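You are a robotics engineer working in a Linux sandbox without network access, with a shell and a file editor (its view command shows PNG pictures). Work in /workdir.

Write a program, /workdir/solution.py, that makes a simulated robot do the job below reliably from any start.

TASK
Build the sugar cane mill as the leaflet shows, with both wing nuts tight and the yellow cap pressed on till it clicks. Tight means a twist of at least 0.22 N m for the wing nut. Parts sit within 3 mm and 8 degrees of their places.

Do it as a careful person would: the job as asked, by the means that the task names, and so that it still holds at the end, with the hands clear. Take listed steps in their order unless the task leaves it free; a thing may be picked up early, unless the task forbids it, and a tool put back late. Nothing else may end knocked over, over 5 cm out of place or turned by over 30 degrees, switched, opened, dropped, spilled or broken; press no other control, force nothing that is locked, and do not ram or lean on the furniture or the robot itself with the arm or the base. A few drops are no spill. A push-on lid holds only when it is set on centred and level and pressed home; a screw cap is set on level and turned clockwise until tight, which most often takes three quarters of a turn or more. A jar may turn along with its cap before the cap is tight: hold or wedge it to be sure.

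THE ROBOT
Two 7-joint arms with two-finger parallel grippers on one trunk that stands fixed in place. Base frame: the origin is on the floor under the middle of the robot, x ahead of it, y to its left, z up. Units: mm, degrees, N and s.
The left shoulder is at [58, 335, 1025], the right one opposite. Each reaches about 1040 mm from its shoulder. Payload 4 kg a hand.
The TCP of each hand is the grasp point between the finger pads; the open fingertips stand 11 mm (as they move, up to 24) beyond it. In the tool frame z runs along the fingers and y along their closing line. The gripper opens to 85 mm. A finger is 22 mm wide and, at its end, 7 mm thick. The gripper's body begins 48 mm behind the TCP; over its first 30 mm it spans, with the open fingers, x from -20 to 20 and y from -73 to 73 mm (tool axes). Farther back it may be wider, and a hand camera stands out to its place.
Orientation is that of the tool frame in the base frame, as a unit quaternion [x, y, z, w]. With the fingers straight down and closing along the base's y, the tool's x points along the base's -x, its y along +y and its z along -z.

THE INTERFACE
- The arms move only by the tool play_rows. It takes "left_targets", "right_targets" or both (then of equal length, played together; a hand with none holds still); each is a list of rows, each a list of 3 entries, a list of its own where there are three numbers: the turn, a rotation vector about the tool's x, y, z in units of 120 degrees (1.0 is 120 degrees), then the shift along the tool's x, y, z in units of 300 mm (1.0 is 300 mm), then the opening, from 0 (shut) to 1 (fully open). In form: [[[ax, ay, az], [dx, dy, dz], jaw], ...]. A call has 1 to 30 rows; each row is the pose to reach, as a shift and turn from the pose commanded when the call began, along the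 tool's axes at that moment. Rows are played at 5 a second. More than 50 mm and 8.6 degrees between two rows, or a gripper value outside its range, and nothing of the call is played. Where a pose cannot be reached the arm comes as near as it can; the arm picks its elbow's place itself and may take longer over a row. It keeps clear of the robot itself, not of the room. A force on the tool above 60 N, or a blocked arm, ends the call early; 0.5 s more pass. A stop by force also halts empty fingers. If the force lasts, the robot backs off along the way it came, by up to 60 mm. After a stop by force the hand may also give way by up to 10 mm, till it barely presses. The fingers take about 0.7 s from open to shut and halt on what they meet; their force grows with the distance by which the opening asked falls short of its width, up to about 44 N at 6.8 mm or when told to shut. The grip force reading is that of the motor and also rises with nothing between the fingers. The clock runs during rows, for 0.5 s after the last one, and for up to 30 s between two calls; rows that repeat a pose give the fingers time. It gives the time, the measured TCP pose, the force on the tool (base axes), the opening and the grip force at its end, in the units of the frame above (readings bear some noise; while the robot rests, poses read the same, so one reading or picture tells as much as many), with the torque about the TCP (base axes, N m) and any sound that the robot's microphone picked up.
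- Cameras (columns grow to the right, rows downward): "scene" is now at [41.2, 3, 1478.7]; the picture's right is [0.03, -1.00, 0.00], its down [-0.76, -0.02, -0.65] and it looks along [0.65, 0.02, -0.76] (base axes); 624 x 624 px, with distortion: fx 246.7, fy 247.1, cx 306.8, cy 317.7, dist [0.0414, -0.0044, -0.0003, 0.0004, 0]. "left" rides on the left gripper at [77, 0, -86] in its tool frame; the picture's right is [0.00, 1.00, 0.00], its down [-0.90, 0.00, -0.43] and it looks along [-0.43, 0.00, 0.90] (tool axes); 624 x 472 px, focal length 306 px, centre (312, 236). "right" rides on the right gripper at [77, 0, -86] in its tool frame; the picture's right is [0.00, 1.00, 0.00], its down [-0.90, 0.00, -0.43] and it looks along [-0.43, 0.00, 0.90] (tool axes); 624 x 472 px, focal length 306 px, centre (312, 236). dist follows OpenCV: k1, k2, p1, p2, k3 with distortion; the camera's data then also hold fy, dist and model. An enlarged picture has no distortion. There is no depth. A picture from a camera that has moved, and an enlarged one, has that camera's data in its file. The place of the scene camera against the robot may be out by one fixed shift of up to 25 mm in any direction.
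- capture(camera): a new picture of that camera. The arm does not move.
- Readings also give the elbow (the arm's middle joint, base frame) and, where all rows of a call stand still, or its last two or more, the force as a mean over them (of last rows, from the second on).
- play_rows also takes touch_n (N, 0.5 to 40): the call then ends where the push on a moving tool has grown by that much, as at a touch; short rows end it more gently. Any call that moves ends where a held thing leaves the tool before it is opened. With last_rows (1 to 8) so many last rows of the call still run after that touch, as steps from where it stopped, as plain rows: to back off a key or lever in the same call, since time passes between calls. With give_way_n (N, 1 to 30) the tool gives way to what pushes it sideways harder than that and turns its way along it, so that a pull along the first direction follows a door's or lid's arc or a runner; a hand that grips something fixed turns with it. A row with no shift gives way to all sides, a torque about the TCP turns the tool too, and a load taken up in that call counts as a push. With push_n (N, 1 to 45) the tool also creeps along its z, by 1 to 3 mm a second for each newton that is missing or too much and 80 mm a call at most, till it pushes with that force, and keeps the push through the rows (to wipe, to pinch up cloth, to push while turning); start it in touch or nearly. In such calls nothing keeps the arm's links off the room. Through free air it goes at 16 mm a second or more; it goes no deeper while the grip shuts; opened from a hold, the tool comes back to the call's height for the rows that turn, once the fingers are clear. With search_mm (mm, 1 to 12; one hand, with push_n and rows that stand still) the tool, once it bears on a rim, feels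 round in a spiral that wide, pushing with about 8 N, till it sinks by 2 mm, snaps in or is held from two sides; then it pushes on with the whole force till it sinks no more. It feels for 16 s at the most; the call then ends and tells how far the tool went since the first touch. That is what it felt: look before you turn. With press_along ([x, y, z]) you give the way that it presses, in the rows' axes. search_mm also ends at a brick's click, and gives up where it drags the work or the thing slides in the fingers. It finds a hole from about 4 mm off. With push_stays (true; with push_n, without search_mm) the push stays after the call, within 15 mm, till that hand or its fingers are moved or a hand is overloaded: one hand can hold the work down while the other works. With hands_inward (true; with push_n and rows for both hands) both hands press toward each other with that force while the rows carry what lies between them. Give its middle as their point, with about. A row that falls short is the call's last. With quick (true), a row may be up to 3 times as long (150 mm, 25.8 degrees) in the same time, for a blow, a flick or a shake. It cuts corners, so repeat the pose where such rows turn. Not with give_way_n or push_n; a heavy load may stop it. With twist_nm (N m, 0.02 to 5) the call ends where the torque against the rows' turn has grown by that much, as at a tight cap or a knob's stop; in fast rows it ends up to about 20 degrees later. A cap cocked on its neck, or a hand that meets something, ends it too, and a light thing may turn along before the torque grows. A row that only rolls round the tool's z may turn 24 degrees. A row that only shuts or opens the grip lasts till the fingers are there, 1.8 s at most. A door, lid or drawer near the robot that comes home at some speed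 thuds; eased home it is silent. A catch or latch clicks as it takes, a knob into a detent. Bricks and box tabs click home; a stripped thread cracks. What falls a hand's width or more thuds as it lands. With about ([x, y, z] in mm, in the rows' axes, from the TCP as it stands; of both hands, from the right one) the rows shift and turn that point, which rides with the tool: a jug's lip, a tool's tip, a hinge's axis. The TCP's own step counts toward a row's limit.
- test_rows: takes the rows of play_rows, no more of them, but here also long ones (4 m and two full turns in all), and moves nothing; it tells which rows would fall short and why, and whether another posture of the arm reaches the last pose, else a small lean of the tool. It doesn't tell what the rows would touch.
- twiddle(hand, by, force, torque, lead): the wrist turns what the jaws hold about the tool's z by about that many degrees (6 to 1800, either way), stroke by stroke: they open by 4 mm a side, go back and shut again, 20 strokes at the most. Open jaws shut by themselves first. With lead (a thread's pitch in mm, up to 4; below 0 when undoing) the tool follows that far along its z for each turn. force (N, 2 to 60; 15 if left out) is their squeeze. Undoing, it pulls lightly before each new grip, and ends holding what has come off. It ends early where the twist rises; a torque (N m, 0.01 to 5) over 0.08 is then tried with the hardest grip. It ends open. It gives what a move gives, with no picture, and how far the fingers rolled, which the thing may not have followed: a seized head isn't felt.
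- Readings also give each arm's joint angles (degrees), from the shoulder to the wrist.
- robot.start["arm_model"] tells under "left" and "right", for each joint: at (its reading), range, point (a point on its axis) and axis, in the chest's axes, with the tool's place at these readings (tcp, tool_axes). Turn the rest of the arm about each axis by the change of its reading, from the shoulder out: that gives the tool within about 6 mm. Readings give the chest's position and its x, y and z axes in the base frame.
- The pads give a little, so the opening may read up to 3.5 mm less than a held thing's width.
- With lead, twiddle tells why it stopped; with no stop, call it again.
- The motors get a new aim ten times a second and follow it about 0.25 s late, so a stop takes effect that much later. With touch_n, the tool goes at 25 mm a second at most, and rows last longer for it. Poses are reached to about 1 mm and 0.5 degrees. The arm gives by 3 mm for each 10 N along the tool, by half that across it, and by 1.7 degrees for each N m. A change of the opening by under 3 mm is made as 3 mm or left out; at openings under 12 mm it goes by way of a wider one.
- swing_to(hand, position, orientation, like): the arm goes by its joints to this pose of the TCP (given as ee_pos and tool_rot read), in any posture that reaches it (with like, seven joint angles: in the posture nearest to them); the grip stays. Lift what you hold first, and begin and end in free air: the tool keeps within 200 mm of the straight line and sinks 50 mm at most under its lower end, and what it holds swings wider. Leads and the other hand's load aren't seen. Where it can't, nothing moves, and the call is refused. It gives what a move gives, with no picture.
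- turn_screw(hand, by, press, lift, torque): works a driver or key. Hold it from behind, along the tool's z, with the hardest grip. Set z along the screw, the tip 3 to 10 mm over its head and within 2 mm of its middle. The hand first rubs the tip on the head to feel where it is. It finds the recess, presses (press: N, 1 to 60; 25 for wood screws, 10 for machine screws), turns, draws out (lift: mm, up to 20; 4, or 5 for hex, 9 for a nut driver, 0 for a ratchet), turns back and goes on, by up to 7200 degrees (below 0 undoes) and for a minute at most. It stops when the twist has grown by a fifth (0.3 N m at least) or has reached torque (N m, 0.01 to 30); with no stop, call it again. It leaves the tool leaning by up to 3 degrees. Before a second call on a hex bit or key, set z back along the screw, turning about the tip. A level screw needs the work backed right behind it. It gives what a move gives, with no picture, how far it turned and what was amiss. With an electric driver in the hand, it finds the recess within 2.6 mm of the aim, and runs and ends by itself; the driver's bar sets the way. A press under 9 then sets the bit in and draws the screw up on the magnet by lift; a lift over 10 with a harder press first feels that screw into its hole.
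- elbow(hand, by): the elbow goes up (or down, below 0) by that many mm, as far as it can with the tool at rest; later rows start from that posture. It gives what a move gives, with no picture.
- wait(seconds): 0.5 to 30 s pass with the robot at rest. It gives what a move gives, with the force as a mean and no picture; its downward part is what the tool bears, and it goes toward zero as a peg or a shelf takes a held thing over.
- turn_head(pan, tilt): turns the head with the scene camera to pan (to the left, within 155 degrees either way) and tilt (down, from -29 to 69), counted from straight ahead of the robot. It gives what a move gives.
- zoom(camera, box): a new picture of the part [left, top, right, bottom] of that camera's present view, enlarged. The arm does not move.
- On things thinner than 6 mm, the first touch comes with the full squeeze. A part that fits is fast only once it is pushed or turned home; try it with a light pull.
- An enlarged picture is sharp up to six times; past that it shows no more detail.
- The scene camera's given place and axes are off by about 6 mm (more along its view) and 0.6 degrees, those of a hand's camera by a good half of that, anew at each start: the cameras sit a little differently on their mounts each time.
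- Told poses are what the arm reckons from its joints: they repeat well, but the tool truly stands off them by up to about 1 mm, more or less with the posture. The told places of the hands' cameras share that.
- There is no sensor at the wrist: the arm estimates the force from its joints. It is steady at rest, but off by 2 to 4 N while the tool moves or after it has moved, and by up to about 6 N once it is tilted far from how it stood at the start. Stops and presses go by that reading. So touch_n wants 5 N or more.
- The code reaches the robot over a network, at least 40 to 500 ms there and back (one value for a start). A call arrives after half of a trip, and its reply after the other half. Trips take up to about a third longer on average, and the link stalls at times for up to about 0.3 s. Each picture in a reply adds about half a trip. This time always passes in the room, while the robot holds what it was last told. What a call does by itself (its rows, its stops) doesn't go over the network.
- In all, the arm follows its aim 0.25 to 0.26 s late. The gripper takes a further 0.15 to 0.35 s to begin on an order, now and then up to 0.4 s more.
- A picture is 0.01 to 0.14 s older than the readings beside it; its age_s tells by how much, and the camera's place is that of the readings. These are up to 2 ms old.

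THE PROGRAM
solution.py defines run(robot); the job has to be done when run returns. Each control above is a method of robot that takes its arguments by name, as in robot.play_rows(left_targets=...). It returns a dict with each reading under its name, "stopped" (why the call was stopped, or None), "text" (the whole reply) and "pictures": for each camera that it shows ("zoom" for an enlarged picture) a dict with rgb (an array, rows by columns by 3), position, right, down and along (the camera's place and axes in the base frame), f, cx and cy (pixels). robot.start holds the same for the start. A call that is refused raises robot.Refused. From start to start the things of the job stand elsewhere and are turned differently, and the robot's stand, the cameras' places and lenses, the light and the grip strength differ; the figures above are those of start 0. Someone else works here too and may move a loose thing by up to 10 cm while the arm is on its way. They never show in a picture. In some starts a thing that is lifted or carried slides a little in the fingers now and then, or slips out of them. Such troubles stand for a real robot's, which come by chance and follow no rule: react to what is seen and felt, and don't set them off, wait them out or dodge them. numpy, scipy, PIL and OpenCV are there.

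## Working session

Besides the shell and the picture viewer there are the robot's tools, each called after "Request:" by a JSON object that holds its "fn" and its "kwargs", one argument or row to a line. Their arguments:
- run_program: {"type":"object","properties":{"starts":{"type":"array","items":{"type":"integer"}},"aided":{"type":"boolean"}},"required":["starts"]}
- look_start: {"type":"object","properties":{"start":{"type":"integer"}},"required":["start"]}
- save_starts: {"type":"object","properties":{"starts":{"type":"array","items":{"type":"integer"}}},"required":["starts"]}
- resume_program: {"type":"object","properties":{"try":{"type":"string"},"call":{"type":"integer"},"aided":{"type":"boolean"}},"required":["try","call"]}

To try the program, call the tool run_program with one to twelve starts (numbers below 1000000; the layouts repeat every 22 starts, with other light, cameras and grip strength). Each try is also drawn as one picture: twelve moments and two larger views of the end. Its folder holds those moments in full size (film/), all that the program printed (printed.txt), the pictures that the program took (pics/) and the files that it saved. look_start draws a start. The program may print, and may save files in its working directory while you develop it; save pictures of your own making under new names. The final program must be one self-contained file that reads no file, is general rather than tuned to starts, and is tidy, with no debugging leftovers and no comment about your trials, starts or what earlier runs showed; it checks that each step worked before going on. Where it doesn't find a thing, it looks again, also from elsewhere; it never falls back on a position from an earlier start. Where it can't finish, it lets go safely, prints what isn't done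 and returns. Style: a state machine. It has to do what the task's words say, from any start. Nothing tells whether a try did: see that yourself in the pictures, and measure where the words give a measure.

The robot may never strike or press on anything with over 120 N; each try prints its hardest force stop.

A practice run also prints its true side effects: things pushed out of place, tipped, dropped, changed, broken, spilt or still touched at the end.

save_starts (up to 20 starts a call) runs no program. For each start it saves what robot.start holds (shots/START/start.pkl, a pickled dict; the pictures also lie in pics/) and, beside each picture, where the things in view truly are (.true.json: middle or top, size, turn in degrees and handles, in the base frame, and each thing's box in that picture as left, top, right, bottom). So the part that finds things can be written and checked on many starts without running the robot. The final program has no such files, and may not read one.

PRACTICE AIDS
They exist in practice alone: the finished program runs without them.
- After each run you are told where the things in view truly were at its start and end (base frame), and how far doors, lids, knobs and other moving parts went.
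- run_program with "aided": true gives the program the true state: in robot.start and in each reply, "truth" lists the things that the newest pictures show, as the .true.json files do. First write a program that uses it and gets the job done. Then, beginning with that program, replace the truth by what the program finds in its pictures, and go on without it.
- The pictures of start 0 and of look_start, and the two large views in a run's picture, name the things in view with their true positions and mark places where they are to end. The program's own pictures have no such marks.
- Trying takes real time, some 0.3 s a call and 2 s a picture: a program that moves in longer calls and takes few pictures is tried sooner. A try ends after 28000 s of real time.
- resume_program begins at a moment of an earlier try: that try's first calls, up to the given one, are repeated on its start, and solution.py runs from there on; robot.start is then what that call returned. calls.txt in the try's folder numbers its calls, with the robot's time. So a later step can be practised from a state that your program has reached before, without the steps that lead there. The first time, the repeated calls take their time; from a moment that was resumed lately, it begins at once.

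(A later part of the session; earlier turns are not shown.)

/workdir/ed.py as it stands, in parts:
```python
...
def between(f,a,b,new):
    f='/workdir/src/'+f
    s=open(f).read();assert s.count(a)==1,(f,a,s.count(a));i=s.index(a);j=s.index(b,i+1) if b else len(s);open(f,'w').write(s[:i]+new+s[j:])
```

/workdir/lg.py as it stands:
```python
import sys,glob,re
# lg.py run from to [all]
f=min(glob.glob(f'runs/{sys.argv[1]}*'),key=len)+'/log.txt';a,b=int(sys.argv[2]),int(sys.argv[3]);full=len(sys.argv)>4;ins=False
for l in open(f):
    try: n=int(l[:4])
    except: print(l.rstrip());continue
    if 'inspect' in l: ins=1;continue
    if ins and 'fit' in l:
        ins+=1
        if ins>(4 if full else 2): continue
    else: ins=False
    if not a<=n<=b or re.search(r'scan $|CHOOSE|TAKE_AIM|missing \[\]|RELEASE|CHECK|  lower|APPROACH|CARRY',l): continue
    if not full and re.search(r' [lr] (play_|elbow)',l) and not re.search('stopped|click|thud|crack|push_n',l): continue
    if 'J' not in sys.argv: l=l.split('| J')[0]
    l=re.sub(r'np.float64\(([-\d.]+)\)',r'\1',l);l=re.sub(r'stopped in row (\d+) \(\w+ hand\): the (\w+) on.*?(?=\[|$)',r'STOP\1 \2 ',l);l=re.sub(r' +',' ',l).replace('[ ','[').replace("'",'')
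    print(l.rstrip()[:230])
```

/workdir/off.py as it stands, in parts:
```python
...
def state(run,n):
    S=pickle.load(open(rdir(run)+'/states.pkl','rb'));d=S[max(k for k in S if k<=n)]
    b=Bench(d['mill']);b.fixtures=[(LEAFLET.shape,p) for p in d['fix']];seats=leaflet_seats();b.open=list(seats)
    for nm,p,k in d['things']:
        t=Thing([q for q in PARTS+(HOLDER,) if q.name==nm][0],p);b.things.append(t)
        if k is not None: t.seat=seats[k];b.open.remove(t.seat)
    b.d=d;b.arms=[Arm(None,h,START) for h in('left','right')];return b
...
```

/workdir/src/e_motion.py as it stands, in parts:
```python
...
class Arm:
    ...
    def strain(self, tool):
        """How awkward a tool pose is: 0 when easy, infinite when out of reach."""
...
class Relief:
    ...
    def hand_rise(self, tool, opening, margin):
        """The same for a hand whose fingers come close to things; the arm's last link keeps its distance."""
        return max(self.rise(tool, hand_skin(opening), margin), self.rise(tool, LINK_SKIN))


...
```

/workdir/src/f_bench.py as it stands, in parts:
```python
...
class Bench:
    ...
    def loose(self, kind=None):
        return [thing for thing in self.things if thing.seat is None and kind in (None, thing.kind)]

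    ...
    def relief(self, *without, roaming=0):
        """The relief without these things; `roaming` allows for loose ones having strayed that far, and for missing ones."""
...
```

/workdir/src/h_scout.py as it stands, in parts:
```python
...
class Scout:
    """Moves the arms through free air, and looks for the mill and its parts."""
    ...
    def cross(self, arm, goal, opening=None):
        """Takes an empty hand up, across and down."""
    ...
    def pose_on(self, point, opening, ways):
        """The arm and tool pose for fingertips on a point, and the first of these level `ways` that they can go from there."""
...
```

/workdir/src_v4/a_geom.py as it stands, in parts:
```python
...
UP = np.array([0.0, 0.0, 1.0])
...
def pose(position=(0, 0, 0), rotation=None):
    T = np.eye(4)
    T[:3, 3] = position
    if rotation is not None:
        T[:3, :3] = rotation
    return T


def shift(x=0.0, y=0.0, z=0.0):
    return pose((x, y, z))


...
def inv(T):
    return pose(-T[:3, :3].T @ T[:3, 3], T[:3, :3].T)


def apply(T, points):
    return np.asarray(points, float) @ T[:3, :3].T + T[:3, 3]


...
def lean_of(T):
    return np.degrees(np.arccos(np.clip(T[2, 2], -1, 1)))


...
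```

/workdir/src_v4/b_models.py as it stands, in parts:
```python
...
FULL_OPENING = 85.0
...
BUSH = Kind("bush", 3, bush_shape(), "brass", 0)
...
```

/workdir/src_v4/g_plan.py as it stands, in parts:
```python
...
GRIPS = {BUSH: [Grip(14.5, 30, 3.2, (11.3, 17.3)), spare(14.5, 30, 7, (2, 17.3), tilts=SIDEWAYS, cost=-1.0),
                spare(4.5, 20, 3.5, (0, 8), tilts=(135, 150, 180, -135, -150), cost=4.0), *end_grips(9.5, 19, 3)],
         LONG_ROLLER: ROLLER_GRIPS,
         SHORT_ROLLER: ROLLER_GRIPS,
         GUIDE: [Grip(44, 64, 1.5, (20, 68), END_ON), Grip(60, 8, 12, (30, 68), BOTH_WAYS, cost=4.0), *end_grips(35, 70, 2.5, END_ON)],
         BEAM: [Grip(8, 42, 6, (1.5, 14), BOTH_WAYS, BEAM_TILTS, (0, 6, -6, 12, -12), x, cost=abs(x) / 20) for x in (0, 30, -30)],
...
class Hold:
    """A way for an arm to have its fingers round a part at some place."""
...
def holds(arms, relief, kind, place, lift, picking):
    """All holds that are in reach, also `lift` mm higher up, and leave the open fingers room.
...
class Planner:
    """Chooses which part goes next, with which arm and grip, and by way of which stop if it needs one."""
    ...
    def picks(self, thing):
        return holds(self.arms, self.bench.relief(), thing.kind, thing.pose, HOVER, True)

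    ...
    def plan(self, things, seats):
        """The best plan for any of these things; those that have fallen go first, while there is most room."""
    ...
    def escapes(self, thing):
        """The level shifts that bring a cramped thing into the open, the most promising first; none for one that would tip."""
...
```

```bash
cd /workdir && cat src/f_bench.py; grep -n "def finger_shape" -B3 -A62 src/b_models.py | cut -c1-170
```

```text
# ------------------------------------------------------------------ what stands on the bench

ROLLERS = (LONG_ROLLER, SHORT_ROLLER)
PARTS = (BUSH, LONG_ROLLER, SHORT_ROLLER, GUIDE, BEAM, NUT, GEAR, CRANK, CAP)


class Thing:
    """A thing at its last seen pose; `seat` is its place in the mill once it is mounted.
    It is `doubtful` when it may have tumbled, until it has been looked at from several sides."""

    def __init__(self, kind, place):
        self.kind, self.pose, self.seat, self.doubtful = kind, place, None, True

    @property
    def middle(self):
        return apply(self.pose, self.kind.middle)

    @property
    def points(self):
        return apply(self.pose, self.kind.hull.points)

    @property
    def top(self):
        """The spot on it that fingertips meet when they come down over its middle."""
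        centre, skin = apply(self.pose, self.kind.centre), apply(self.pose, self.kind.skin)
        return np.r_[centre[:2], skin[np.hypot(*(skin - centre)[:, :2].T) < 11, 2].max()]

    @property
    def body(self):
        return self.kind.shape, self.pose


class Bench:
    """The mill's base, the leaflet, the things that have been found so far, and those that have gone since."""

    def __init__(self, mill):
        self.mill, self.fixtures, self.things, self.lost = mill, [], [], []

    @property
    def level(self):
        return self.mill[2, 3] - DECK

    def loose(self, kind=None):
        return [thing for thing in self.things if thing.seat is None and kind in (None, thing.kind)]

    def missing(self):
        return [kind for kind in PARTS + (HOLDER,) if sum(thing.kind is kind for thing in self.things) < kind.count]

    def alike(self, kind):
        """The kinds that a loose thing of this colour may be."""
        return [other for other in PARTS if other.colour == kind.colour
                and sum(thing.kind is other for thing in self.mounted()) < other.count]

    def add(self, thing):
        """Notes a thing.  If that makes one too many of its kind, an earlier one must be of a like kind that is missing."""
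        self.things.append(thing)
        if sum(other.kind is thing.kind for other in self.things) > thing.kind.count:
            earlier = self.loose(thing.kind)[0]
            earlier.kind = next((kind for kind in self.alike(thing.kind) if kind in self.missing()), thing.kind)
        return thing

    def forget(self, thing):
        if thing in self.things:
            self.things.remove(thing)
            self.lost.append(thing)

    def astray(self, thing):
        """Whether a thing has fallen over, or onto something."""
        return lean_of(thing.pose) > 4 or thing.pose[2, 3] > self.level + 10

    def on_stud(self, thing, seat):
        """Whether a thing is a nut that already sits on the stud of this seat."""
        off = inv(self.mill @ seat.pose) @ thing.pose
        return thing.kind is NUT and lean_of(off) < 8 and math.dist(off[:3, 3], 4 * UP) < 7.5

    def bodies(self, *without):
        return [(BASE.shape, self.mill)] + self.fixtures + [thing.body for thing in self.things if thing not in without]

    def mounted(self):
        return [thing for thing in self.things if thing.seat]

    def part_at(self, y, *kinds):
        return next(thing for thing in self.mounted() if thing.kind in kinds and thing.seat.y == y)

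    def site(self, seat):
        """What stands round a seat, as one shape in the seat's frame.  The rollers may lean, so they are no guide for the beam."""
        shape, back = Shape(1.0), inv(self.mill @ seat.pose)
        parts = [(BASE.shape, self.mill)] + [thing.body for thing in self.mounted()]
        for part, place in parts if seat.step else [holder.body for holder in self.loose(HOLDER)]:
            shape.include(part, back @ place, seat.span * (seat.kind is not BEAM or part is BASE.shape))
        return shape

    def holds(self, points, margin=0.0):
        local = apply(inv(self.mill), points)[..., :2]
        return np.all((local > BENCH.min(0) + margin) & (local < BENCH.max(0) - margin), -1)

    def maps(self, view, bodies, on_top=False):
        """The colour maps of the bench, without these bodies; `on_top` keeps what lies on them and is of another colour."""
        margin = 2.5 * view.scale(view.ground(view.size / 2, self.level))
        covered, table = cover(view, bodies + view.blockers, margin), self.holds(view.ground(view.pixels, self.level))
        maps = colour_maps(view, table & ~covered)
        unseen = ~(table | self.holds(view.ground(view.pixels, self.level + 40)))
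        unseen |= cover(view, view.blockers + self.fixtures * on_top, margin)
        hidden = {colour: cover(view, bodies, margin, [colour]) if on_top else covered.copy() for colour in COLOURS}
        hidden["pale"] |= ~cover(view, bodies, -margin, ["green", "wood"]) | cover(view, bodies, margin, [None])
        if on_top:
            hidden["wood"] &= ~cover(view, [holder.body for holder in self.loose(HOLDER)], margin) | (maps["dark"] < 0.5)
        return {colour: np.where(unseen | hidden[colour], np.float32(UNSEEN), maps[colour]) for colour in COLOURS}

    def share_seen(self, view, thing):
        points = apply(thing.pose, thing.kind.skin[::1 + len(thing.kind.skin) // 80])
        return np.mean(view.shows(view.project(points)) & view.unhidden(points, self.bodies(thing)))

    def relief(self, *without, roaming=0):
        """The relief without these things; `roaming` allows for loose ones having strayed that far, and for missing ones."""
        solids = [apply(place, solid.points) for shape, place in self.bodies(*without) for solid in shape.solids]
        for thing in self.loose() if roaming else ():
            if thing not in without:
                solids.append(np.vstack([thing.points + step for step in at_height(circle(roaming, 8), 0)]))
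        for kind in self.missing() if roaming else ():
            solids.append(apply(self.mill, at_height(BENCH, kind.height - DECK)))
        return Relief(self.mill, solids)

    def fit(self, view, kind, place, others, reach):
        """Fits a thing that keeps resting as it does."""
        swing = 2 + 60 * reach / kind.radius
        if kind.outline != kind.period and not kind.outline and place[2, 2] > 0.99:
            swing = kind.period / 2
        return locate([view], kind.shape, place, [reach, reach, 0.0, 0.0, 0.0, swing], pose(apply(place, kind.middle)), others)

    def identify(self, view, maps, pixel, kinds, others, best=60.0):
        """Which of these kinds, in which pose, makes the patch of colour at this pixel; None if none beats `best`."""
        guesses = [(score + 0.1 * (rest[2, 2] > 0.99), kind, place) for kind in kinds for rest in kind.rests
                   for score, place in match(view, maps, kind, rest, pixel, self.level, 0.6 * kind.radius)]
        guesses.sort(key=lambda guess: -guess[0])
        found = None
        for score, kind, place in guesses[:6]:
            if score > max(0.4, guesses[0][0] - 0.25) and self.holds(apply(place, kind.middle)):
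                fit = self.fit(view, kind, place, others, 3.0)
                evidence = fit.evidence * (1.25 if place[2, 2] > 0.99 else 1.0)
                if fit.score > 0.66 and evidence > best:
                    best, found = evidence, Thing(kind, fit.pose)
        return found

    def confirm(self, view, maps, thing):
        """Whether a thing is still where it was; its pose is brought up to date."""
        colour, place = slide(view, maps, thing.kind, thing.pose, 10)
        guesses = [(place, 3)] * bool(colour > 0.6) + [(thing.pose, 8)]
        best = Fit(None, 0.0, 0)
        for place, reach in guesses:
            if best.score < 0.72:
                best = max(best, self.fit(view, thing.kind, place, self.bodies(thing), reach), key=lambda fit: fit.score)
        clear = best.score > (0.55 if colour > 0.6 else 0.62)
        if clear:
            thing.pose = best.pose
        return clear or colour > 0.7

    def review(self, view):
        """Checks the things that stand in view, and forgets those that have gone."""
        maps = self.maps(view, self.bodies(*self.loose()))
        for thing in self.loose():
            if not self.astray(thing) and self.share_seen(view, thing) > 0.6 and not self.confirm(view, maps, thing):
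                self.forget(thing)

    def scan(self, view):
        """Looks for the missing things on the bench's top, and for the guide in the holder."""
        self.review(view)
        for colour in COLOURS:
            tried = []
            while kinds := [kind for kind in self.missing() if kind.colour == colour]:
                maps = self.maps(view, self.bodies())
                least = min(kind.patch for kind in kinds)
                for pixel, _ in blobs(view, maps[colour], self.level + 15, least)[:8]:
                    if all(np.linalg.norm(pixel - other) > 6 for other in tried):
                        tried.append(pixel)
                        if thing := self.identify(view, maps, pixel, kinds, self.bodies()):
                            self.things.append(thing)
                            break
                else:
                    break
        for holder in self.loose(HOLDER) if GUIDE in self.missing() else ():
            fit = self.fit(view, GUIDE, holder.pose @ HOLDER_SLOT, self.bodies(), 3.0)
            if fit.score > 0.62 and fit.evidence > 40:
                self.things.append(Thing(GUIDE, fit.pose))

    def inspect(self, view, thing):
        """Takes a close look at what a thing is and how it lies.  Gives it, or what it turned out to be; None if unclear."""
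        others, alike = self.bodies(thing), self.alike(thing.kind)
        fits = {kind: self.fit(view, kind, thing.pose, others, 2.0) for kind in (alike if thing.kind in ROLLERS else [thing.kind])}
        kind, fit = max(fits.items(), key=lambda entry: entry[1].score)
        best = max(fit.evidence * (1.3 if thing.pose[2, 2] > 0.99 else 1.05), 60.0)
        other = self.identify(view, self.maps(view, others), view.project(thing.middle), alike, others, best)
        if other or kind is not thing.kind:
            self.things.remove(thing)
            return self.add(other or Thing(kind, fit.pose))
        thing.pose = fit.pose
        return thing if fit.score > 0.55 else None

    def spots(self, views, maps, kind):
        """Where patches of a kind's colour in two views meet: the point and those views' numbers, the largest patches first."""
        patches = [(k, pixel, area) for k, view in enumerate(views)
                   for pixel, area in blobs(view, maps[k][kind.colour], self.level + DECK, 0.6 * kind.patch)[:5]]
        pairs = [(min(a[2], b[2]) * np.linalg.norm(views[a[0]].eye - views[b[0]].eye), a, b)
                 for a, b in itertools.combinations(patches, 2) if a[0] != b[0]]
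        found = []
        for _, (i, first, _), (j, second, _) in sorted(pairs, key=lambda pair: -pair[0]):
            point, miss = crossing([views[i], views[j]], [first, second])
            if (miss < 2 + 0.15 * kind.radius and -10 < point[2] - self.level < 220 and self.holds(point)
                    and all(np.linalg.norm(point - other) > 0.6 * kind.radius for other, _ in found)):
                found.append((point, (i, j)))
        return found[:3]

    def admit(self, fits):
        """Takes the best of these (kind, fit) pairs as a thing, if it is good enough and rests on something."""
        relief = self.relief()
        for kind, fit in sorted(fits, key=lambda entry: -entry[1].evidence):
            thing = Thing(kind, fit.pose)
            height = thing.points[:, 2].min() - self.level
            if fit.score > 0.6 and fit.evidence > 80 and height > -5 and relief.rise(fit.pose, kind.skin, 4) > -7:
                gap = min(height, height - DECK, key=abs)
                thing.pose = shift(z=-gap * (abs(gap) < 3 or height < 0)) @ fit.pose
                return self.add(thing)
        return None

    def trace(self, views, kinds, guess=None):
        """Looks in several views for one thing of these kinds, all of one colour, wherever and however it has fallen."""
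        others = self.bodies()
        maps = [self.maps(view, others, on_top=True) for view in views]
        fits = [(kind, fit_freely(views, kind, [guess.pose], others)) for kind in kinds] if guess else []
        for point, pair in self.spots(views, maps, min(kinds, key=lambda kind: kind.patch)):
            for kind in kinds if not guess or math.dist(point, apply(guess.pose, guess.kind.centre)) < 30 else ():
                guesses = outline_matches([views[k] for k in pair], [maps[k] for k in pair], kind, point)
                fits.append((kind, fit_freely(views, kind, guesses, others)))
        return self.admit(fits)

    def sweep(self, views, lost):
        """Looks by its edges alone for a thing that shows no colour of its own: under its last place, or on the bench near it."""
        kind, others = lost.kind, self.bodies()
        under = [shift(z=-drop) @ lost.pose for drop in np.arange(0, max(lost.middle[2] - self.level, 1), 10)]
        places = [pose([*lost.middle[:2] + (x, y), self.level]) @ turn("z", angle) @ rest
                  for rest in (kind.rests if kind is GUIDE else ()) for angle in range(0, 180 if abs(rest[2, 2]) > 0.99 else 360, 60)
                  for x in (-85, 0, 85) for y in (-85, 0, 85)]
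        fits = [locate(views, kind.shape, place, [45, 45, 0, 0, 0, 32], pose(apply(place, kind.middle)), others) for place in places]
        beside = [fit.pose for fit in sorted(fits, key=lambda fit: -fit.evidence)[:4]]
        fits = [fit_freely(views, kind, guesses, others, 8.0) for guesses in (under, beside) if guesses]
        return self.admit([(kind, fit) for fit in fits if fit.evidence > 55 * len(views)])
29-
30-
31-@functools.lru_cache(maxsize=None)
32:def finger_shape(opening):
33-    shape, half, tip = Shape(1.0), opening / 2, fingertip(opening)
34-    for side in (-1, 1):
35-        for boxes in ([(x, half, half + 6.7, tip - 38, tip - back) for x, back in ((6.5, 0), (9.7, 1.3), (11, 4.5))],
36-                      [(7.5, half + 5, half + 13.5, tip - 40, tip - 6.5)],
37-                      [(13.5, half + 1, half + 32, tip - 58, tip - 46), (9, half + 6, half + 14, tip - 34, tip - 33)],
38-                      [(19.5, half + 0.5, half + 15, tip - 52, tip - 37), (19.5, 6, 20, -85, -75)],
39-                      [(13.5, half + 18, half + 32, tip - 58, tip - 44), (13.5, 50, 68, -88, -74)]):
40-            shape.block(np.vstack([corners(-x, x, side * y0, side * y1, z0, z1) for x, y0, y1, z0, z1 in boxes]))
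41-    return shape
42-
43-
44-def wrist_shape():
45-    """The palm, the cameras and the last links of the arm."""
46-    shape = Shape(1.0)
47-    shape.block(np.r_[corners(-20, 20, -24, 24, -52, -48), at_height(circle(40, 12), -90), at_height(circle(44, 12), -150)])
48-    shape.block(corners(-58, -28, -22, 22, -128, -72))
49-    shape.block(np.r_[corners(62, 102, -17, 17, -118, -72), corners(35, 36, -6, 6, -125, -105)])
50-    shape.block(corners(0, 92, -50, 50, -195, -142))
51-    shape.block(np.r_[at_height(circle(46, 12), -150), at_height(circle(58, 12), -360)])
52-    return shape
53-
54-
55-WRIST = wrist_shape()
56-PALM = Shape(1.0)
57-PALM.solids = WRIST.solids[:1]
58-WRIST_SKIN = np.vstack([solid.skin(pitch) for solid, pitch in zip(WRIST.solids, (10, 12, 10, 18, 25))])
59-LINK_SKIN = WRIST_SKIN[WRIST_SKIN[:, 2] < -140]
60-
61-
62-@functools.lru_cache(maxsize=None)
63-def hand_skin(opening):
64-    fingers = finger_shape(opening).solids
65-    return np.vstack([WRIST_SKIN] + [solid.skin(pitch) for solid, pitch in zip(fingers, (4, 6, 9, 9, 10) * 2)])
66-
67-
68-# ------------------------------------------------------------------ the kit
69-# The mill's frame: the origin is the middle hole of the deck, x points to the back, y to the left.
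70-
71-DECK, USUAL_DECK = 40.0, 760.0
72-SHAFTS = (0.0, 54.0, -54.0)
73-POSTS = (116.0, -116.0)
74-SLOT, SLOT_RIM = (-42.0, 27.0), 13.8
75-BEAM_SEAT, BEAM_TOP, STUD_TOP, PITCH = 80.0, 96.0, 105.0, 1.25
76-HOLDER_HOLES, HOLDER_SLOT = (-97.3, -22.6, 52.0), shift(110, 0, 4) @ turn("z", 90)
77-
78-
79-def base_shape():
80-    shape = Shape(1.0, "green")
81-    shape.block(corners(-60.2, 60.2, -143, 143, -DECK, 0))
82-    shape.block(corners(-58, 58, -168, 168, -DECK, -DECK + 9))
83-    shape.block(corners(-84, -60, -85, -55, -3, 0))
84-    for y in SHAFTS:
85-        shape.ring(11.5, 0, shift(0, y))
86-        shape.ring(10.3, -1.2, shift(0, y), sunk=1.2)
87-    for y in POSTS:
88-        shape.pitch, shape.colour = 2.5, "green"
89-        shape.lathe([(10, 0), (10, BEAM_SEAT - 0.5), (9.5, BEAM_SEAT)], 0, y, rings=[0, 2])
90-        shape.pitch, shape.colour = 1.0, None
91-        shape.lathe([(4, BEAM_SEAT), (4, STUD_TOP - 1), (3, STUD_TOP)], 0, y)
92-    shape.pitch, shape.colour = 2.5, "green"
93-    shape.prism(rectangle(-9.5, 9.5, -38, 38) + SLOT, 0, SLOT_RIM)
94-    shape.loop(at_height(rectangle(-6, 6, -34.1, 34.1) + SLOT, SLOT_RIM))
```

```bash
cd /workdir && python - <<'EOF'
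from PIL import Image
import glob
fs=sorted(glob.glob('/workdir/runs/034_start50/pics/*.png'))
print([f.split('/')[-1] for f in fs][-75:])
EOF
sed -n '499,507p' runs/034_start50/calls.txt; grep -n "crank" runs/0*_start6/log.txt runs/0*_start28/log.txt 2>/dev/null | grep "plan\|fit" | tail -14 | cut -c1-200
```

```text
['495_zoom.png', '497_zoom.png', '498_zoom.png', '499_zoom.png', '502_zoom.png', '508_zoom.png', '511_right.png', '515_zoom.png', '520_right.png', '524_right.png', '525_zoom.png', '528_zoom.png', '531_zoom.png', '536_zoom.png', '538_zoom.png', '539_zoom.png', '540_zoom.png', '544_zoom.png', '551_zoom.png', '554_right.png', '558_zoom.png', '565_right.png', '568_right.png', '572_right.png', '573_zoom.png', '576_zoom.png', '579_zoom.png', '582_right.png', '583_zoom.png', '586_zoom.png', '589_zoom.png', '593_right.png', '594_zoom.png', '597_zoom.png', '600_zoom.png', '603_right.png', '604_zoom.png', '607_zoom.png', '610_zoom.png', '613_right.png', '614_zoom.png', '617_zoom.png', '620_zoom.png', '623_right.png', '626_right.png', '630_right.png', '631_zoom.png', '634_zoom.png', '637_zoom.png', '640_right.png', '643_right.png', '646_right.png', '647_zoom.png', '650_zoom.png', '653_zoom.png', '656_right.png', '659_right.png', '663_right.png', '664_zoom.png', '667_zoom.png', '670_zoom.png', '675_zoom.png', '678_zoom.png', '686_right.png', '690_zoom.png', '692_zoom.png', '693_zoom.png', '696_zoom.png', '703_zoom.png', '707_right.png', '711_zoom.png', '713_zoom.png', '714_zoom.png', '717_zoom.png', '729_zoom.png']
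499 1354.0 s play_rows
500 1358.6 s play_rows
501 1359.0 s capture
502 1363.3 s play_rows
503 1366.6 s play_rows
504 1368.2 s play_rows
505 1368.6 s zoom
506 1371.9 s play_rows
507 1373.5 s play_rows
runs/029_start28/log.txt:940: 515 1332.6     fit crank 0.55 183 [-0.   0.  -0.1 -0.  -0.   1. ]
runs/029_start28/log.txt:941: 515 1332.6     fit crank 0.64 179 [-2.8  1.1  4.5 -1.3 -1.8  1.8]
runs/029_start28/log.txt:942: 515 1332.6     fit crank 0.66 177 [-3.7  1.   6.6 -1.  -2.5  2. ]
runs/029_start28/log.txt:951: 520 1342.4   plan crank [ 760.8 -308.5  757.5] lean0 right w 26 tilt 10 roll 0 open 42 cost1.0 seat [ -0.  -0. 118.] cpu0.2
runs/029_start28/log.txt:958: 523 1346.4     fit crank 0.74 593 [-0.  0. -0.  0. -0. -0.]
runs/029_start28/log.txt:959: 523 1346.4     fit crank 0.74 593 [ 0.   2.7 -0.   0.  -0.  -0.1]
runs/029_start28/log.txt:961: 523 1346.4   plan crank [ 758.5 -308.2  757.5] lean0 right w 26 tilt 0 roll 0 open 42 cost-0.7 seat [ -0.  -0. 118.] cpu0.3
runs/029_start28/log.txt:966: 527 1356.7     fit crank 0.70 540 [-0.5  0.3  0.   0.9  1.7 -0.3]
runs/029_start28/log.txt:967: 527 1356.7     fit crank 0.71 539 [ 0.1  0.3 -0.7  0.6  1.2 -0.3]
runs/029_start28/log.txt:968: 527 1356.7     fit crank 0.72 533 [ 0.5 -0.1 -1.  -1.2  0.7  0.2]
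runs/029_start28/log.txt:971: 529 1364.1     fit crank 0.68 533 [ 0.  -0.1  0.1 -0.7 -0.4 -0.1]
runs/029_start28/log.txt:976: 533 1369.0     fit crank 0.69 538 [ 0.   0.1 -0.1  0.4  0.3 -0. ]
runs/029_start28/log.txt:988: 539 1377.8     fit crank 0.65 566 [-0.4  0.7  0.   0.   0.  -0.5]
runs/029_start28/log.txt:989: 539 1377.8     fit crank 0.72 502 [ 1.5  0.7  3.   1.6 -1.7 -0.5]
```

```bash
cd /workdir && python - <<'EOF'
from PIL import Image
W=Image.new('RGB',(1248,944))
for i,f in enumerate(['554_right','558_zoom','565_right','579_zoom']): W.paste(Image.open(f'/workdir/runs/034_start50/pics/{f}.png').resize((624,472)),(624*(i%2),472*(i//2)))
W.save('/workdir/v/a.png')
EOF
grep -n "def crank_shape" -A16 src/b_models.py | cut -c1-170; python lg.py 029_start28 512 521 all | cut -c1-150
```

```text
175:def crank_shape():
176-    shape = Shape(0.9, "black")
177-    shape.lathe([(12.3, 0), (13, 0.7), (13, 15.3), (12.3, 16)])
178-    shape.loop(at_height(square(5.15), 16))
179-    shape.loop(at_height(square(6.5), 0))
180-    shape.pitch = 1.8
181-    shape.prism(np.array([[10.5, -7.5], [94, -7.5], [98, -3.5], [98, 3.5], [94, 7.5], [10.5, 7.5]]), 4, 12, 0.7, 0.7)
182-    shape.colour = "wood"
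183-    shape.lathe([(7.5, 12), (11, 55), (9.1, 69), (8.1, 70)], 88, 0, rings=[0, 3])
184-    shape.colour = None
185-    shape.block(np.vstack([at_height(circle(7, 6) + [88, 0], z) for z in (0, 4)]))
186-    return shape
187-
188-
189-def cap_shape():
190-    shape = Shape(0.7, "brass")
191-    shape.lathe([(11.3, 0), (12, 0.7), (12, 10), (12, 14), (9, 17)])
 512 1323.9 r play_ 4 [776.4 -363.7 795.2] w23.4 F [0.7 1.8 -2.7] Tz-0.12
 512 1323.9 SET_DOWN
 513 1330.7 r play_ 30 [763.1 -279.8 853.6] w23.4 F [-0.2 0.7 -2.4] Tz-0.08
 514 1332.6 r play_ 5 [759.7 -267.2 812.6] w23.4 F [1.1 1.9 -4.2] Tz-0.09
 515 1332.6 fit crank 0.55 183 [-0. 0. -0.1 -0. -0. 1. ]
 515 1332.6 fit crank 0.64 179 [-2.8 1.1 4.5 -1.3 -1.8 1.8]
 515 1332.6 fit crank 0.66 177 [-3.7 1. 6.6 -1. -2.5 2. ]
 516 1336.1 r play_ 2 [756.7 -269.2 813.1] w23.4 F [0.8 1.9 -3.1] Tz-0.09
 517 1337.1 r play_ 1 [757. -268.9 808. ] w23.4 F [-0.5 1.9 -2. ] Tz-0.12
 518 1339.3 r play_ 8 {touch_n: 7.0} [757.8 -269.4 793.3] w23.4 F [-0.2 2.5 -1.2] Tz-0.11 stopped in row 7 (right hand): TOUCH
 518 1339.3 -> 4.57
 519 1340.7 r play_ 1 [756.9 -269.1 793.2] w32.5 F [0.8 2.1 -1. ] Tz-0.05
 520 1342.4 r play_ 5 [757.1 -269.7 848. ] w32.5 F [1. 2. -2.] Tz-0.11
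 520 1342.4 plan crank [760.8 -308.5 757.5] lean0 right w 26 tilt 10 roll 0 open 42 cost1.0 seat [-0. -0. 118.] cpu0.2
 521 1343.7 r play_ 1 [756.6 -269.3 853.4] w32.5 F [0.1 0.7 -2.3] Tz-0.04
```

View /workdir/v/a.png

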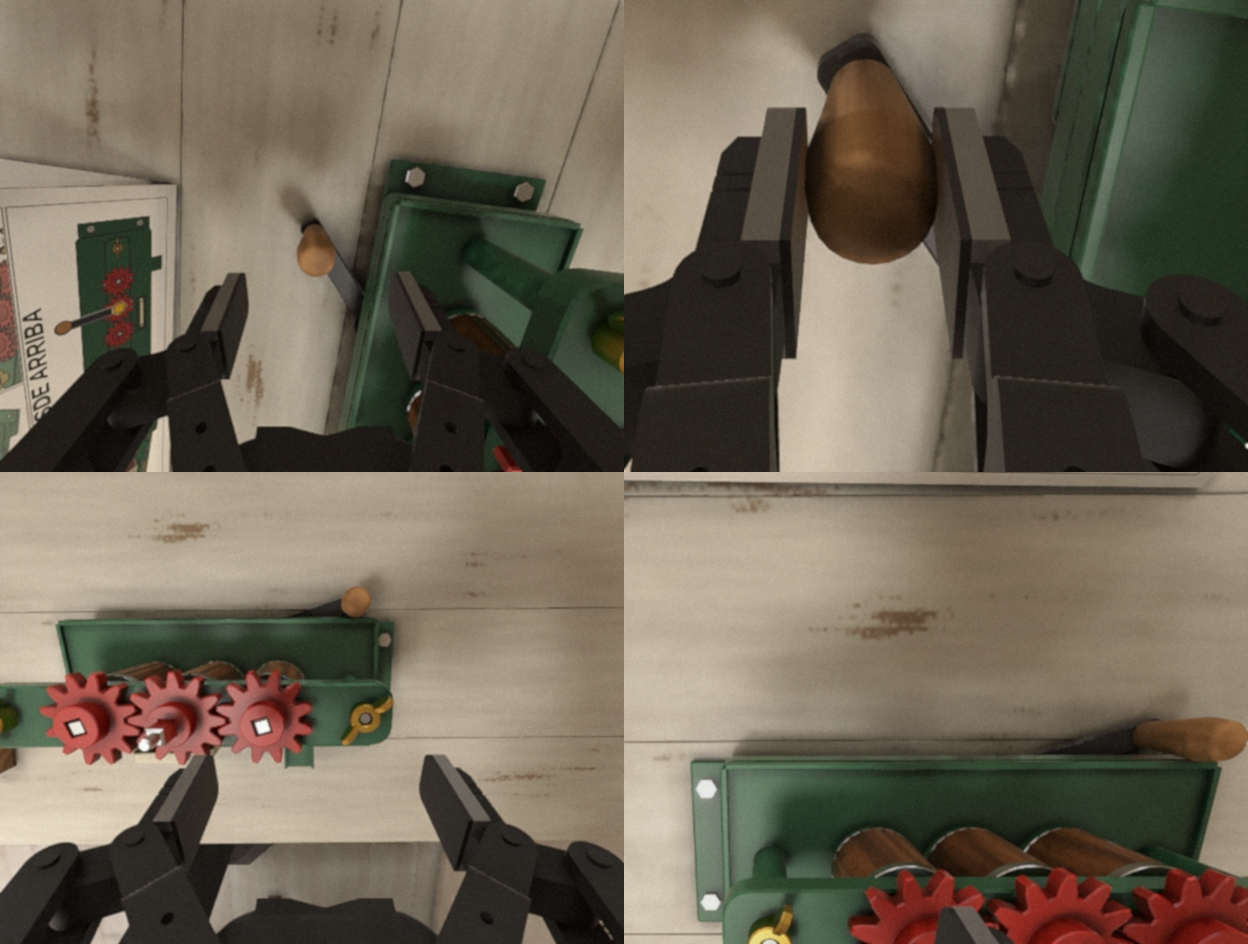

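```bash
cd /workdir && cat off.py | cut -c1-240; sed -n '60,80p' src/z_dev.py | cut -c1-260; cat drop.py | cut -c1-200; cat mk.sh; grep -n "class Kind" -A28 src/b_models.py | cut -c1-170; grep -n "= Kind(" src/b_models.py | cut -c1-220
```

```text
from dev import *
import re
load('a_geom','b_models','c_vision','d_colour','e_motion','f_bench','g_plan','h_scout','i_load','j_job')
START=pickle.load(open('shots/0/start.pkl','rb'))
def rdir(run): return min(glob.glob(f'runs/{run.rstrip("/")}*'),key=len)
def state(run,n):
    S=pickle.load(open(rdir(run)+'/states.pkl','rb'));d=S[max(k for k in S if k<=n)]
    b=Bench(d['mill']);b.fixtures=[(LEAFLET.shape,p) for p in d['fix']];seats=leaflet_seats();b.open=list(seats)
    for nm,p,k in d['things']:
        t=Thing([q for q in PARTS+(HOLDER,) if q.name==nm][0],p);b.things.append(t)
        if k is not None: t.seat=seats[k];b.open.remove(t.seat)
    b.d=d;b.arms=[Arm(None,h,START) for h in('left','right')];return b
def hview(run,n,b=None,sag=True):
    b=b or state(run,n);p=pic(callpics(run)[n]);last={}
    for l in open(rdir(run)+'/log.txt'):
        m=re.match(r' *(\d+) +[\d.]+ +([lr]) \w+ \d+ .*?\[([-\d. ]+)\] w([\d.]+)',l)
        if m and int(m.group(1))<=n: last[m.group(2)]=(np.array(m.group(3).split(),float),float(m.group(4)))
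    s=min(last,key=lambda s:np.linalg.norm(last[s][0]-p['position']));i='lr'.index(s)
    v=View(p,b.d['mounts'][i]);g=b.d.get('sag',(0,0))[i]*sag
    v.pose,v.tool=shift(z=-g)@v.pose,shift(z=-g)@v.told@inv(CAMERA_MOUNT);v.opening=last[s][1]
    v.blockers=[(finger_shape(round(v.opening)),v.tool),(PALM,v.tool)];return v
def run(robot):
    if RESUME:
        d=pickle.loads(zlib.decompress(base64.b64decode(RESUME)));_N[0]=d['n']
        for p in d['pics'].values(): p['rgb']=np.zeros(p['rgb'],np.uint8)
        class R:
            start=dict(robot.start,pictures=d['pics'],**{'chest position':[0.1,0,1024.9]});Refused=robot.Refused
            def __getattr__(s,n): return getattr(robot,n)
        j=_J[0]=Job(R());sc=j.scout;seats=sc._all=list(j.open_seats);b=j.bench=sc.bench=Bench(d['mill']);b.fixtures=[(LEAFLET.shape,p) for p in d['fix']]
        for n,p,k in d['things']:
            t=Thing([q for q in PARTS+(HOLDER,) if q.name==n][0],p);b.things.append(t);t.doubtful=False
            if k is not None: t.seat=seats[k];j.open_seats.remove(t.seat)
            elif abs(apply(p,t.kind.hull.points)[:,2].min()-b.level)<5: t.pose=shift(z=b.level-apply(p,t.kind.hull.points)[:,2].min())@p
        for a,m,h,pk,ak in zip(sc.arms,d['mounts'],d['homes'],d['parked'],d['asked']): a.mount=m;sc.homes[a]=sc.home_for(a);a.parked=pk;a.asked=ak
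        for a,g in zip(sc.arms,d.get('sag',(0,0))): a.correct(g)
        sc.head.mount,sc.head.frame.told=d['head'];j.planner=Planner(sc.arms,b);b.lost=[Thing([q for q in PARTS+(HOLDER,) if q.name==n][0],p) for n,p in d.get('lost',[])];j.survey=j.choose
    else: j=_J[0]=Job(robot)
    t=_time.time()
    try: j.run()
    except (Exception,KeyboardInterrupt): traceback.print_exc(limit=-4);log(traceback.format_exc())
    print('end: calls',_N[0],'time',j.scout.readings['time'],'real',round(_time.time()-t),'cpu',round(_time.process_time()))

# ---- drop test
_R=[None];_D=dict(left=None,done=set());_P=float('PROB');_ONLY=KINDS
_c0=Arm.call
def _cd(s,name,**k):
    j=_J[0];key=s.side+'_targets'
    if _D['left'] is not None and name=='play_rows' and j.load and j.load.gripped and 'touch_n' not in k and 'twist_nm' not in k and len(k[key])>1:
        if len(k[key])>_D['left']:
            n=_D['left'];_D['left']=None;rows=[list(r) for r in k[key][:n+2]];rows+=[list(rows[-1])]*(n+2-len(rows))
            for r in rows[max(n-1,0):]: r[2]=min(1,(j.load.grip.width+12)/85)
            k[key]=rows[:30];r=dict(_c0(s,name,**k));s.asked=rows[-1][2]*85;r['stopped']='the held thing left the tool (TEST)';_D['done'].add(len(j.open_seats));return r
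        _D['left']-=len(k[key])
    r=_c0(s,name,**k)
    if r.get('truth') and name in('capture','zoom'): _D['truth']=r['truth']
    return r
Arm.call=_cd
_g0=Job.grasp
def _gd(j):
    if _R[0] is None: _R[0]=np.random.default_rng(int(abs(j.bench.mill[:2,3]).sum()*1000)+SEED)
    _D['left']=None;r=_g0(j)
    if len(j.open_seats) not in _D['done'] and j.plan.seat and _R[0].random()<_P and (not _ONLY or j.load.kind.name in _ONLY):
        _D['left']=int(_R[0].uniform(3,12+np.linalg.norm((j.plan.goal-j.load.origin)[:2,3])/30))
    return r
_gd.__name__='grasp';Job.grasp=_gd
_a0=Bench.admit
def _ad(b,f):
    r=_a0(b,f)
    T=_D.get('truth') or [];T=T.get('things',[]) if isinstance(T,dict) else T
    if f and T:
        q,g=max(f,key=lambda e:e[1].evidence);m=apply(g.pose,q.middle);t=min((t for t in T if 'centre' in t),key=lambda t:np.linalg.norm(m-t['centre']))
        log('    truth',t['name'],np.array(t['centre'])-m,t.get('size'))
    return r
Bench.admit=_ad
# mk.sh prob kinds seed
sed "s/PROB/$1/; s/KINDS/$2/; s/SEED/$3/" drop.py > /tmp/drop_x.py && EXP=/tmp/drop_x.py python build.py $4 $5
233:class Kind:
234-    """A kind of thing.  It repeats every `period` degrees about its z (0: round), its outline every `outline`."""
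235-
236-    def __init__(self, name, count, shape, colour, period, outline=None, may_fall=True):
237-        self.name, self.count, self.shape, self.colour, self.period = name, count, shape, colour, period
238-        self.outline = period if outline is None else outline
239-        self.rests = resting_poses(shape, self.outline) if may_fall else [np.eye(4)]
240-        self.hull = Solid(shape.hull_points())
241-        low, high = self.hull.points.min(0), self.hull.points.max(0)
242-        self.middle, self.radius, self.height = (low + high) / 2, np.linalg.norm(high - low) / 2, high[2]
243-        coloured = [solid for solid in shape.solids if solid.colour == colour]
244-        self.patch = 0.1 * sum(solid.volume for solid in coloured) ** (2 / 3) + 60
245-        self.centre = np.average([solid.centre for solid in coloured], 0, [solid.volume for solid in coloured])
246-
247-    @functools.cached_property
248-    def skin(self):
249-        return self.shape.skin(6.0)
250-
251-
252-BASE = Kind("base", 1, base_shape(), "green", 360, may_fall=False)
253-BUSH = Kind("bush", 3, bush_shape(), "brass", 0)
254-LONG_ROLLER = Kind("long roller", 1, roller_shape(142.2, 10), "wood", 90, 0)
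255-SHORT_ROLLER = Kind("short roller", 2, roller_shape(124), "wood", 90, 0)
256-GUIDE = Kind("cane guide", 1, guide_shape(), "pale", 180)
257-BEAM = Kind("top beam", 1, beam_shape(), "green", 180)
258-NUT = Kind("wing nut", 2, nut_shape(), "brass", 180)
259-NUT.rests.append(shift(z=9) @ turn("x", 90))
260-GEAR = Kind("gear", 3, gear_shape(), "red", 90, 30)
261-CRANK = Kind("crank", 1, crank_shape(), "black", 360)
252:BASE = Kind("base", 1, base_shape(), "green", 360, may_fall=False)
253:BUSH = Kind("bush", 3, bush_shape(), "brass", 0)
254:LONG_ROLLER = Kind("long roller", 1, roller_shape(142.2, 10), "wood", 90, 0)
255:SHORT_ROLLER = Kind("short roller", 2, roller_shape(124), "wood", 90, 0)
256:GUIDE = Kind("cane guide", 1, guide_shape(), "pale", 180)
257:BEAM = Kind("top beam", 1, beam_shape(), "green", 180)
258:NUT = Kind("wing nut", 2, nut_shape(), "brass", 180)
260:GEAR = Kind("gear", 3, gear_shape(), "red", 90, 30)
261:CRANK = Kind("crank", 1, crank_shape(), "black", 360)
262:CAP = Kind("cap", 1, cap_shape(), "brass", 0)
263:HOLDER = Kind("holder", 1, holder_shape(), "wood", 360, 180, may_fall=False)
264:LEAFLET = Kind("leaflet", 1, leaflet_shape(), None, 360, may_fall=False)
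```

```bash
cd /workdir && cat > /tmp/e.py <<'EOF'
from ed import *
between('g_plan.py','def holds(arms','class Plan:','''def holds(arms, relief, kind, place, lift, picking):
    """All holds that are in reach, also `lift` mm higher up, and leave the open fingers room.
    The fingers may take a fallen part a little higher up than its grip says, or a little to one side."""
    found, fallen = [], picking and lean_of(place) > 4
    gaps = ((16, 5, 0), (16, 3, 0.6), (11, 2, 2), (8, 1, 5), (6, 0, 12)) if picking else ((10, 4, 0), (10, 2, 1.5), (7, 1, 4))
    fits = sorted((tightness + abs(aside), gap, margin, aside) for gap, margin, tightness in gaps for aside in (0, 4, -4)[:1 + 2 * fallen])
    for grip in GRIPS[kind]:
        for way in grip.ways:
            centred = place @ grip.tool(*way)
            if centred[2, 2] > 0.05 or abs(centred[2, 1]) > (0.52 if picking else 0.25) or way[2] and not picking:
                continue
            strains = [(arm, 0.5 * (arm.strain(centred) + arm.strain(shift(z=lift) @ centred))) for arm in arms]
            strains = [(arm, strain) for arm, strain in strains if np.isfinite(strain)]
            for tightness, gap, margin, aside in fits if strains else ():
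                opening = min(round(grip.width + gap), FULL_OPENING)
                tool = pose(aside * np.cross(UP, centred[:3, 1])) @ centred if aside else centred
                if (rise := max(relief.hand_rise(tool, opening, margin) + 0.3, 0)) <= 1.5 * fallen:
                    cost = grip.cost / 2 + tightness + (lean_of(-tool) / 40) ** 2 + (way[2] / 6) ** 2 + 20 * tool[2, 1] ** 2
                    found += [Hold(arm, grip, way, shift(z=rise) @ tool, opening, cost + strain + 3 * rise) for arm, strain in strains]
                    break
    return found


''')
EOF
python /tmp/e.py; cat > w1.py <<'EOF'
from off import *
import time
b=state('034_start20',111);P=Planner(b.arms,b)
t=[t for t in b.loose(BUSH)][0];print(t.middle,lean_of(t.pose),apply(inv(b.mill),t.middle),t.top)
t0=time.time();H=sorted(P.picks(t),key=lambda h:h.cost);print(len(H),time.time()-t0)
for h in H[:12]: print(h.arm.side,h.grip.width,h.tilt,h.heading,h.opening,round(h.cost,1),h.tool[:3,3].round(1),round(lean_of(-h.tool)),h.tool[:3,1].round(2))
t0=time.time();W=P.escapes(t);print(len(W),np.round(W[:5]),time.time()-t0)
sc=Scout.__new__(Scout);sc.arms=b.arms;sc.bench=b
try:
    a,tool,way=sc.pose_on(t.top,0,W);print(a.side,tool[:3,3].round(1),lean_of(-tool),way.round())
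except Trouble as e: print(e)
t0=time.time();p=P.plan([t],[s for s in b.open if s.step==2]);print(p and (p.pick.opening,p.pick.cost,p.cost,p.pick.tilt,p.seat,lean_of(p.goal)),time.time()-t0)
EOF
python w1.py
```

```text
[562.7  138.21 742.4 ] 114.90137510309198 [-78.81  49.39 -18.67] [564.23 138.94 755.1 ]
24 0.48380517959594727
left 30 120 15 41 5.7 [555.2 133.6 760.5] 6 [ 0.4  -0.91 -0.07]
right 30 120 15 41 6.1 [555.2 133.6 760.5] 6 [ 0.4  -0.91 -0.07]
left 30 120 15 41 6.2 [555.6 133.7 761.3] 6 [ 0.4  -0.91 -0.07]
left 30 135 15 41 6.3 [551.7 132.1 759.4] 20 [ 0.4  -0.91 -0.07]
left 30 135 15 46 6.4 [551.4 132.  758.9] 20 [ 0.4  -0.91 -0.07]
left 30 -135 195 41 6.4 [551.7 132.1 759.4] 20 [-0.4   0.91  0.07]
left 30 -135 195 46 6.5 [551.4 132.  758.9] 20 [-0.4   0.91  0.07]
right 30 120 15 41 6.6 [555.6 133.7 761.3] 6 [ 0.4  -0.91 -0.07]
left 30 -120 195 41 6.6 [555.2 133.6 760.5] 6 [-0.4   0.91  0.07]
left 30 -120 195 41 7.1 [555.6 133.7 761.3] 6 [-0.4   0.91  0.07]
right 30 135 15 41 7.1 [551.7 132.1 759.4] 20 [ 0.4  -0.91 -0.07]
right 30 135 15 46 7.3 [551.4 132.  758.9] 20 [ 0.4  -0.91 -0.07]
8 [[ -0. -20.   0.]
 [ -0. -30.   0.]
 [ -0. -40.   0.]
 [ -0. -60.   0.]
 [ -0. -50.   0.]] 1.5173964500427246
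left [564.2 138.7 779.3] 0.0 [ -0. -20.   0.]
(41, np.float64(5.667194839444885), np.float64(13.799431993735123), 120, None, np.float64(63.50562186204568)) 37.264824867248535
```

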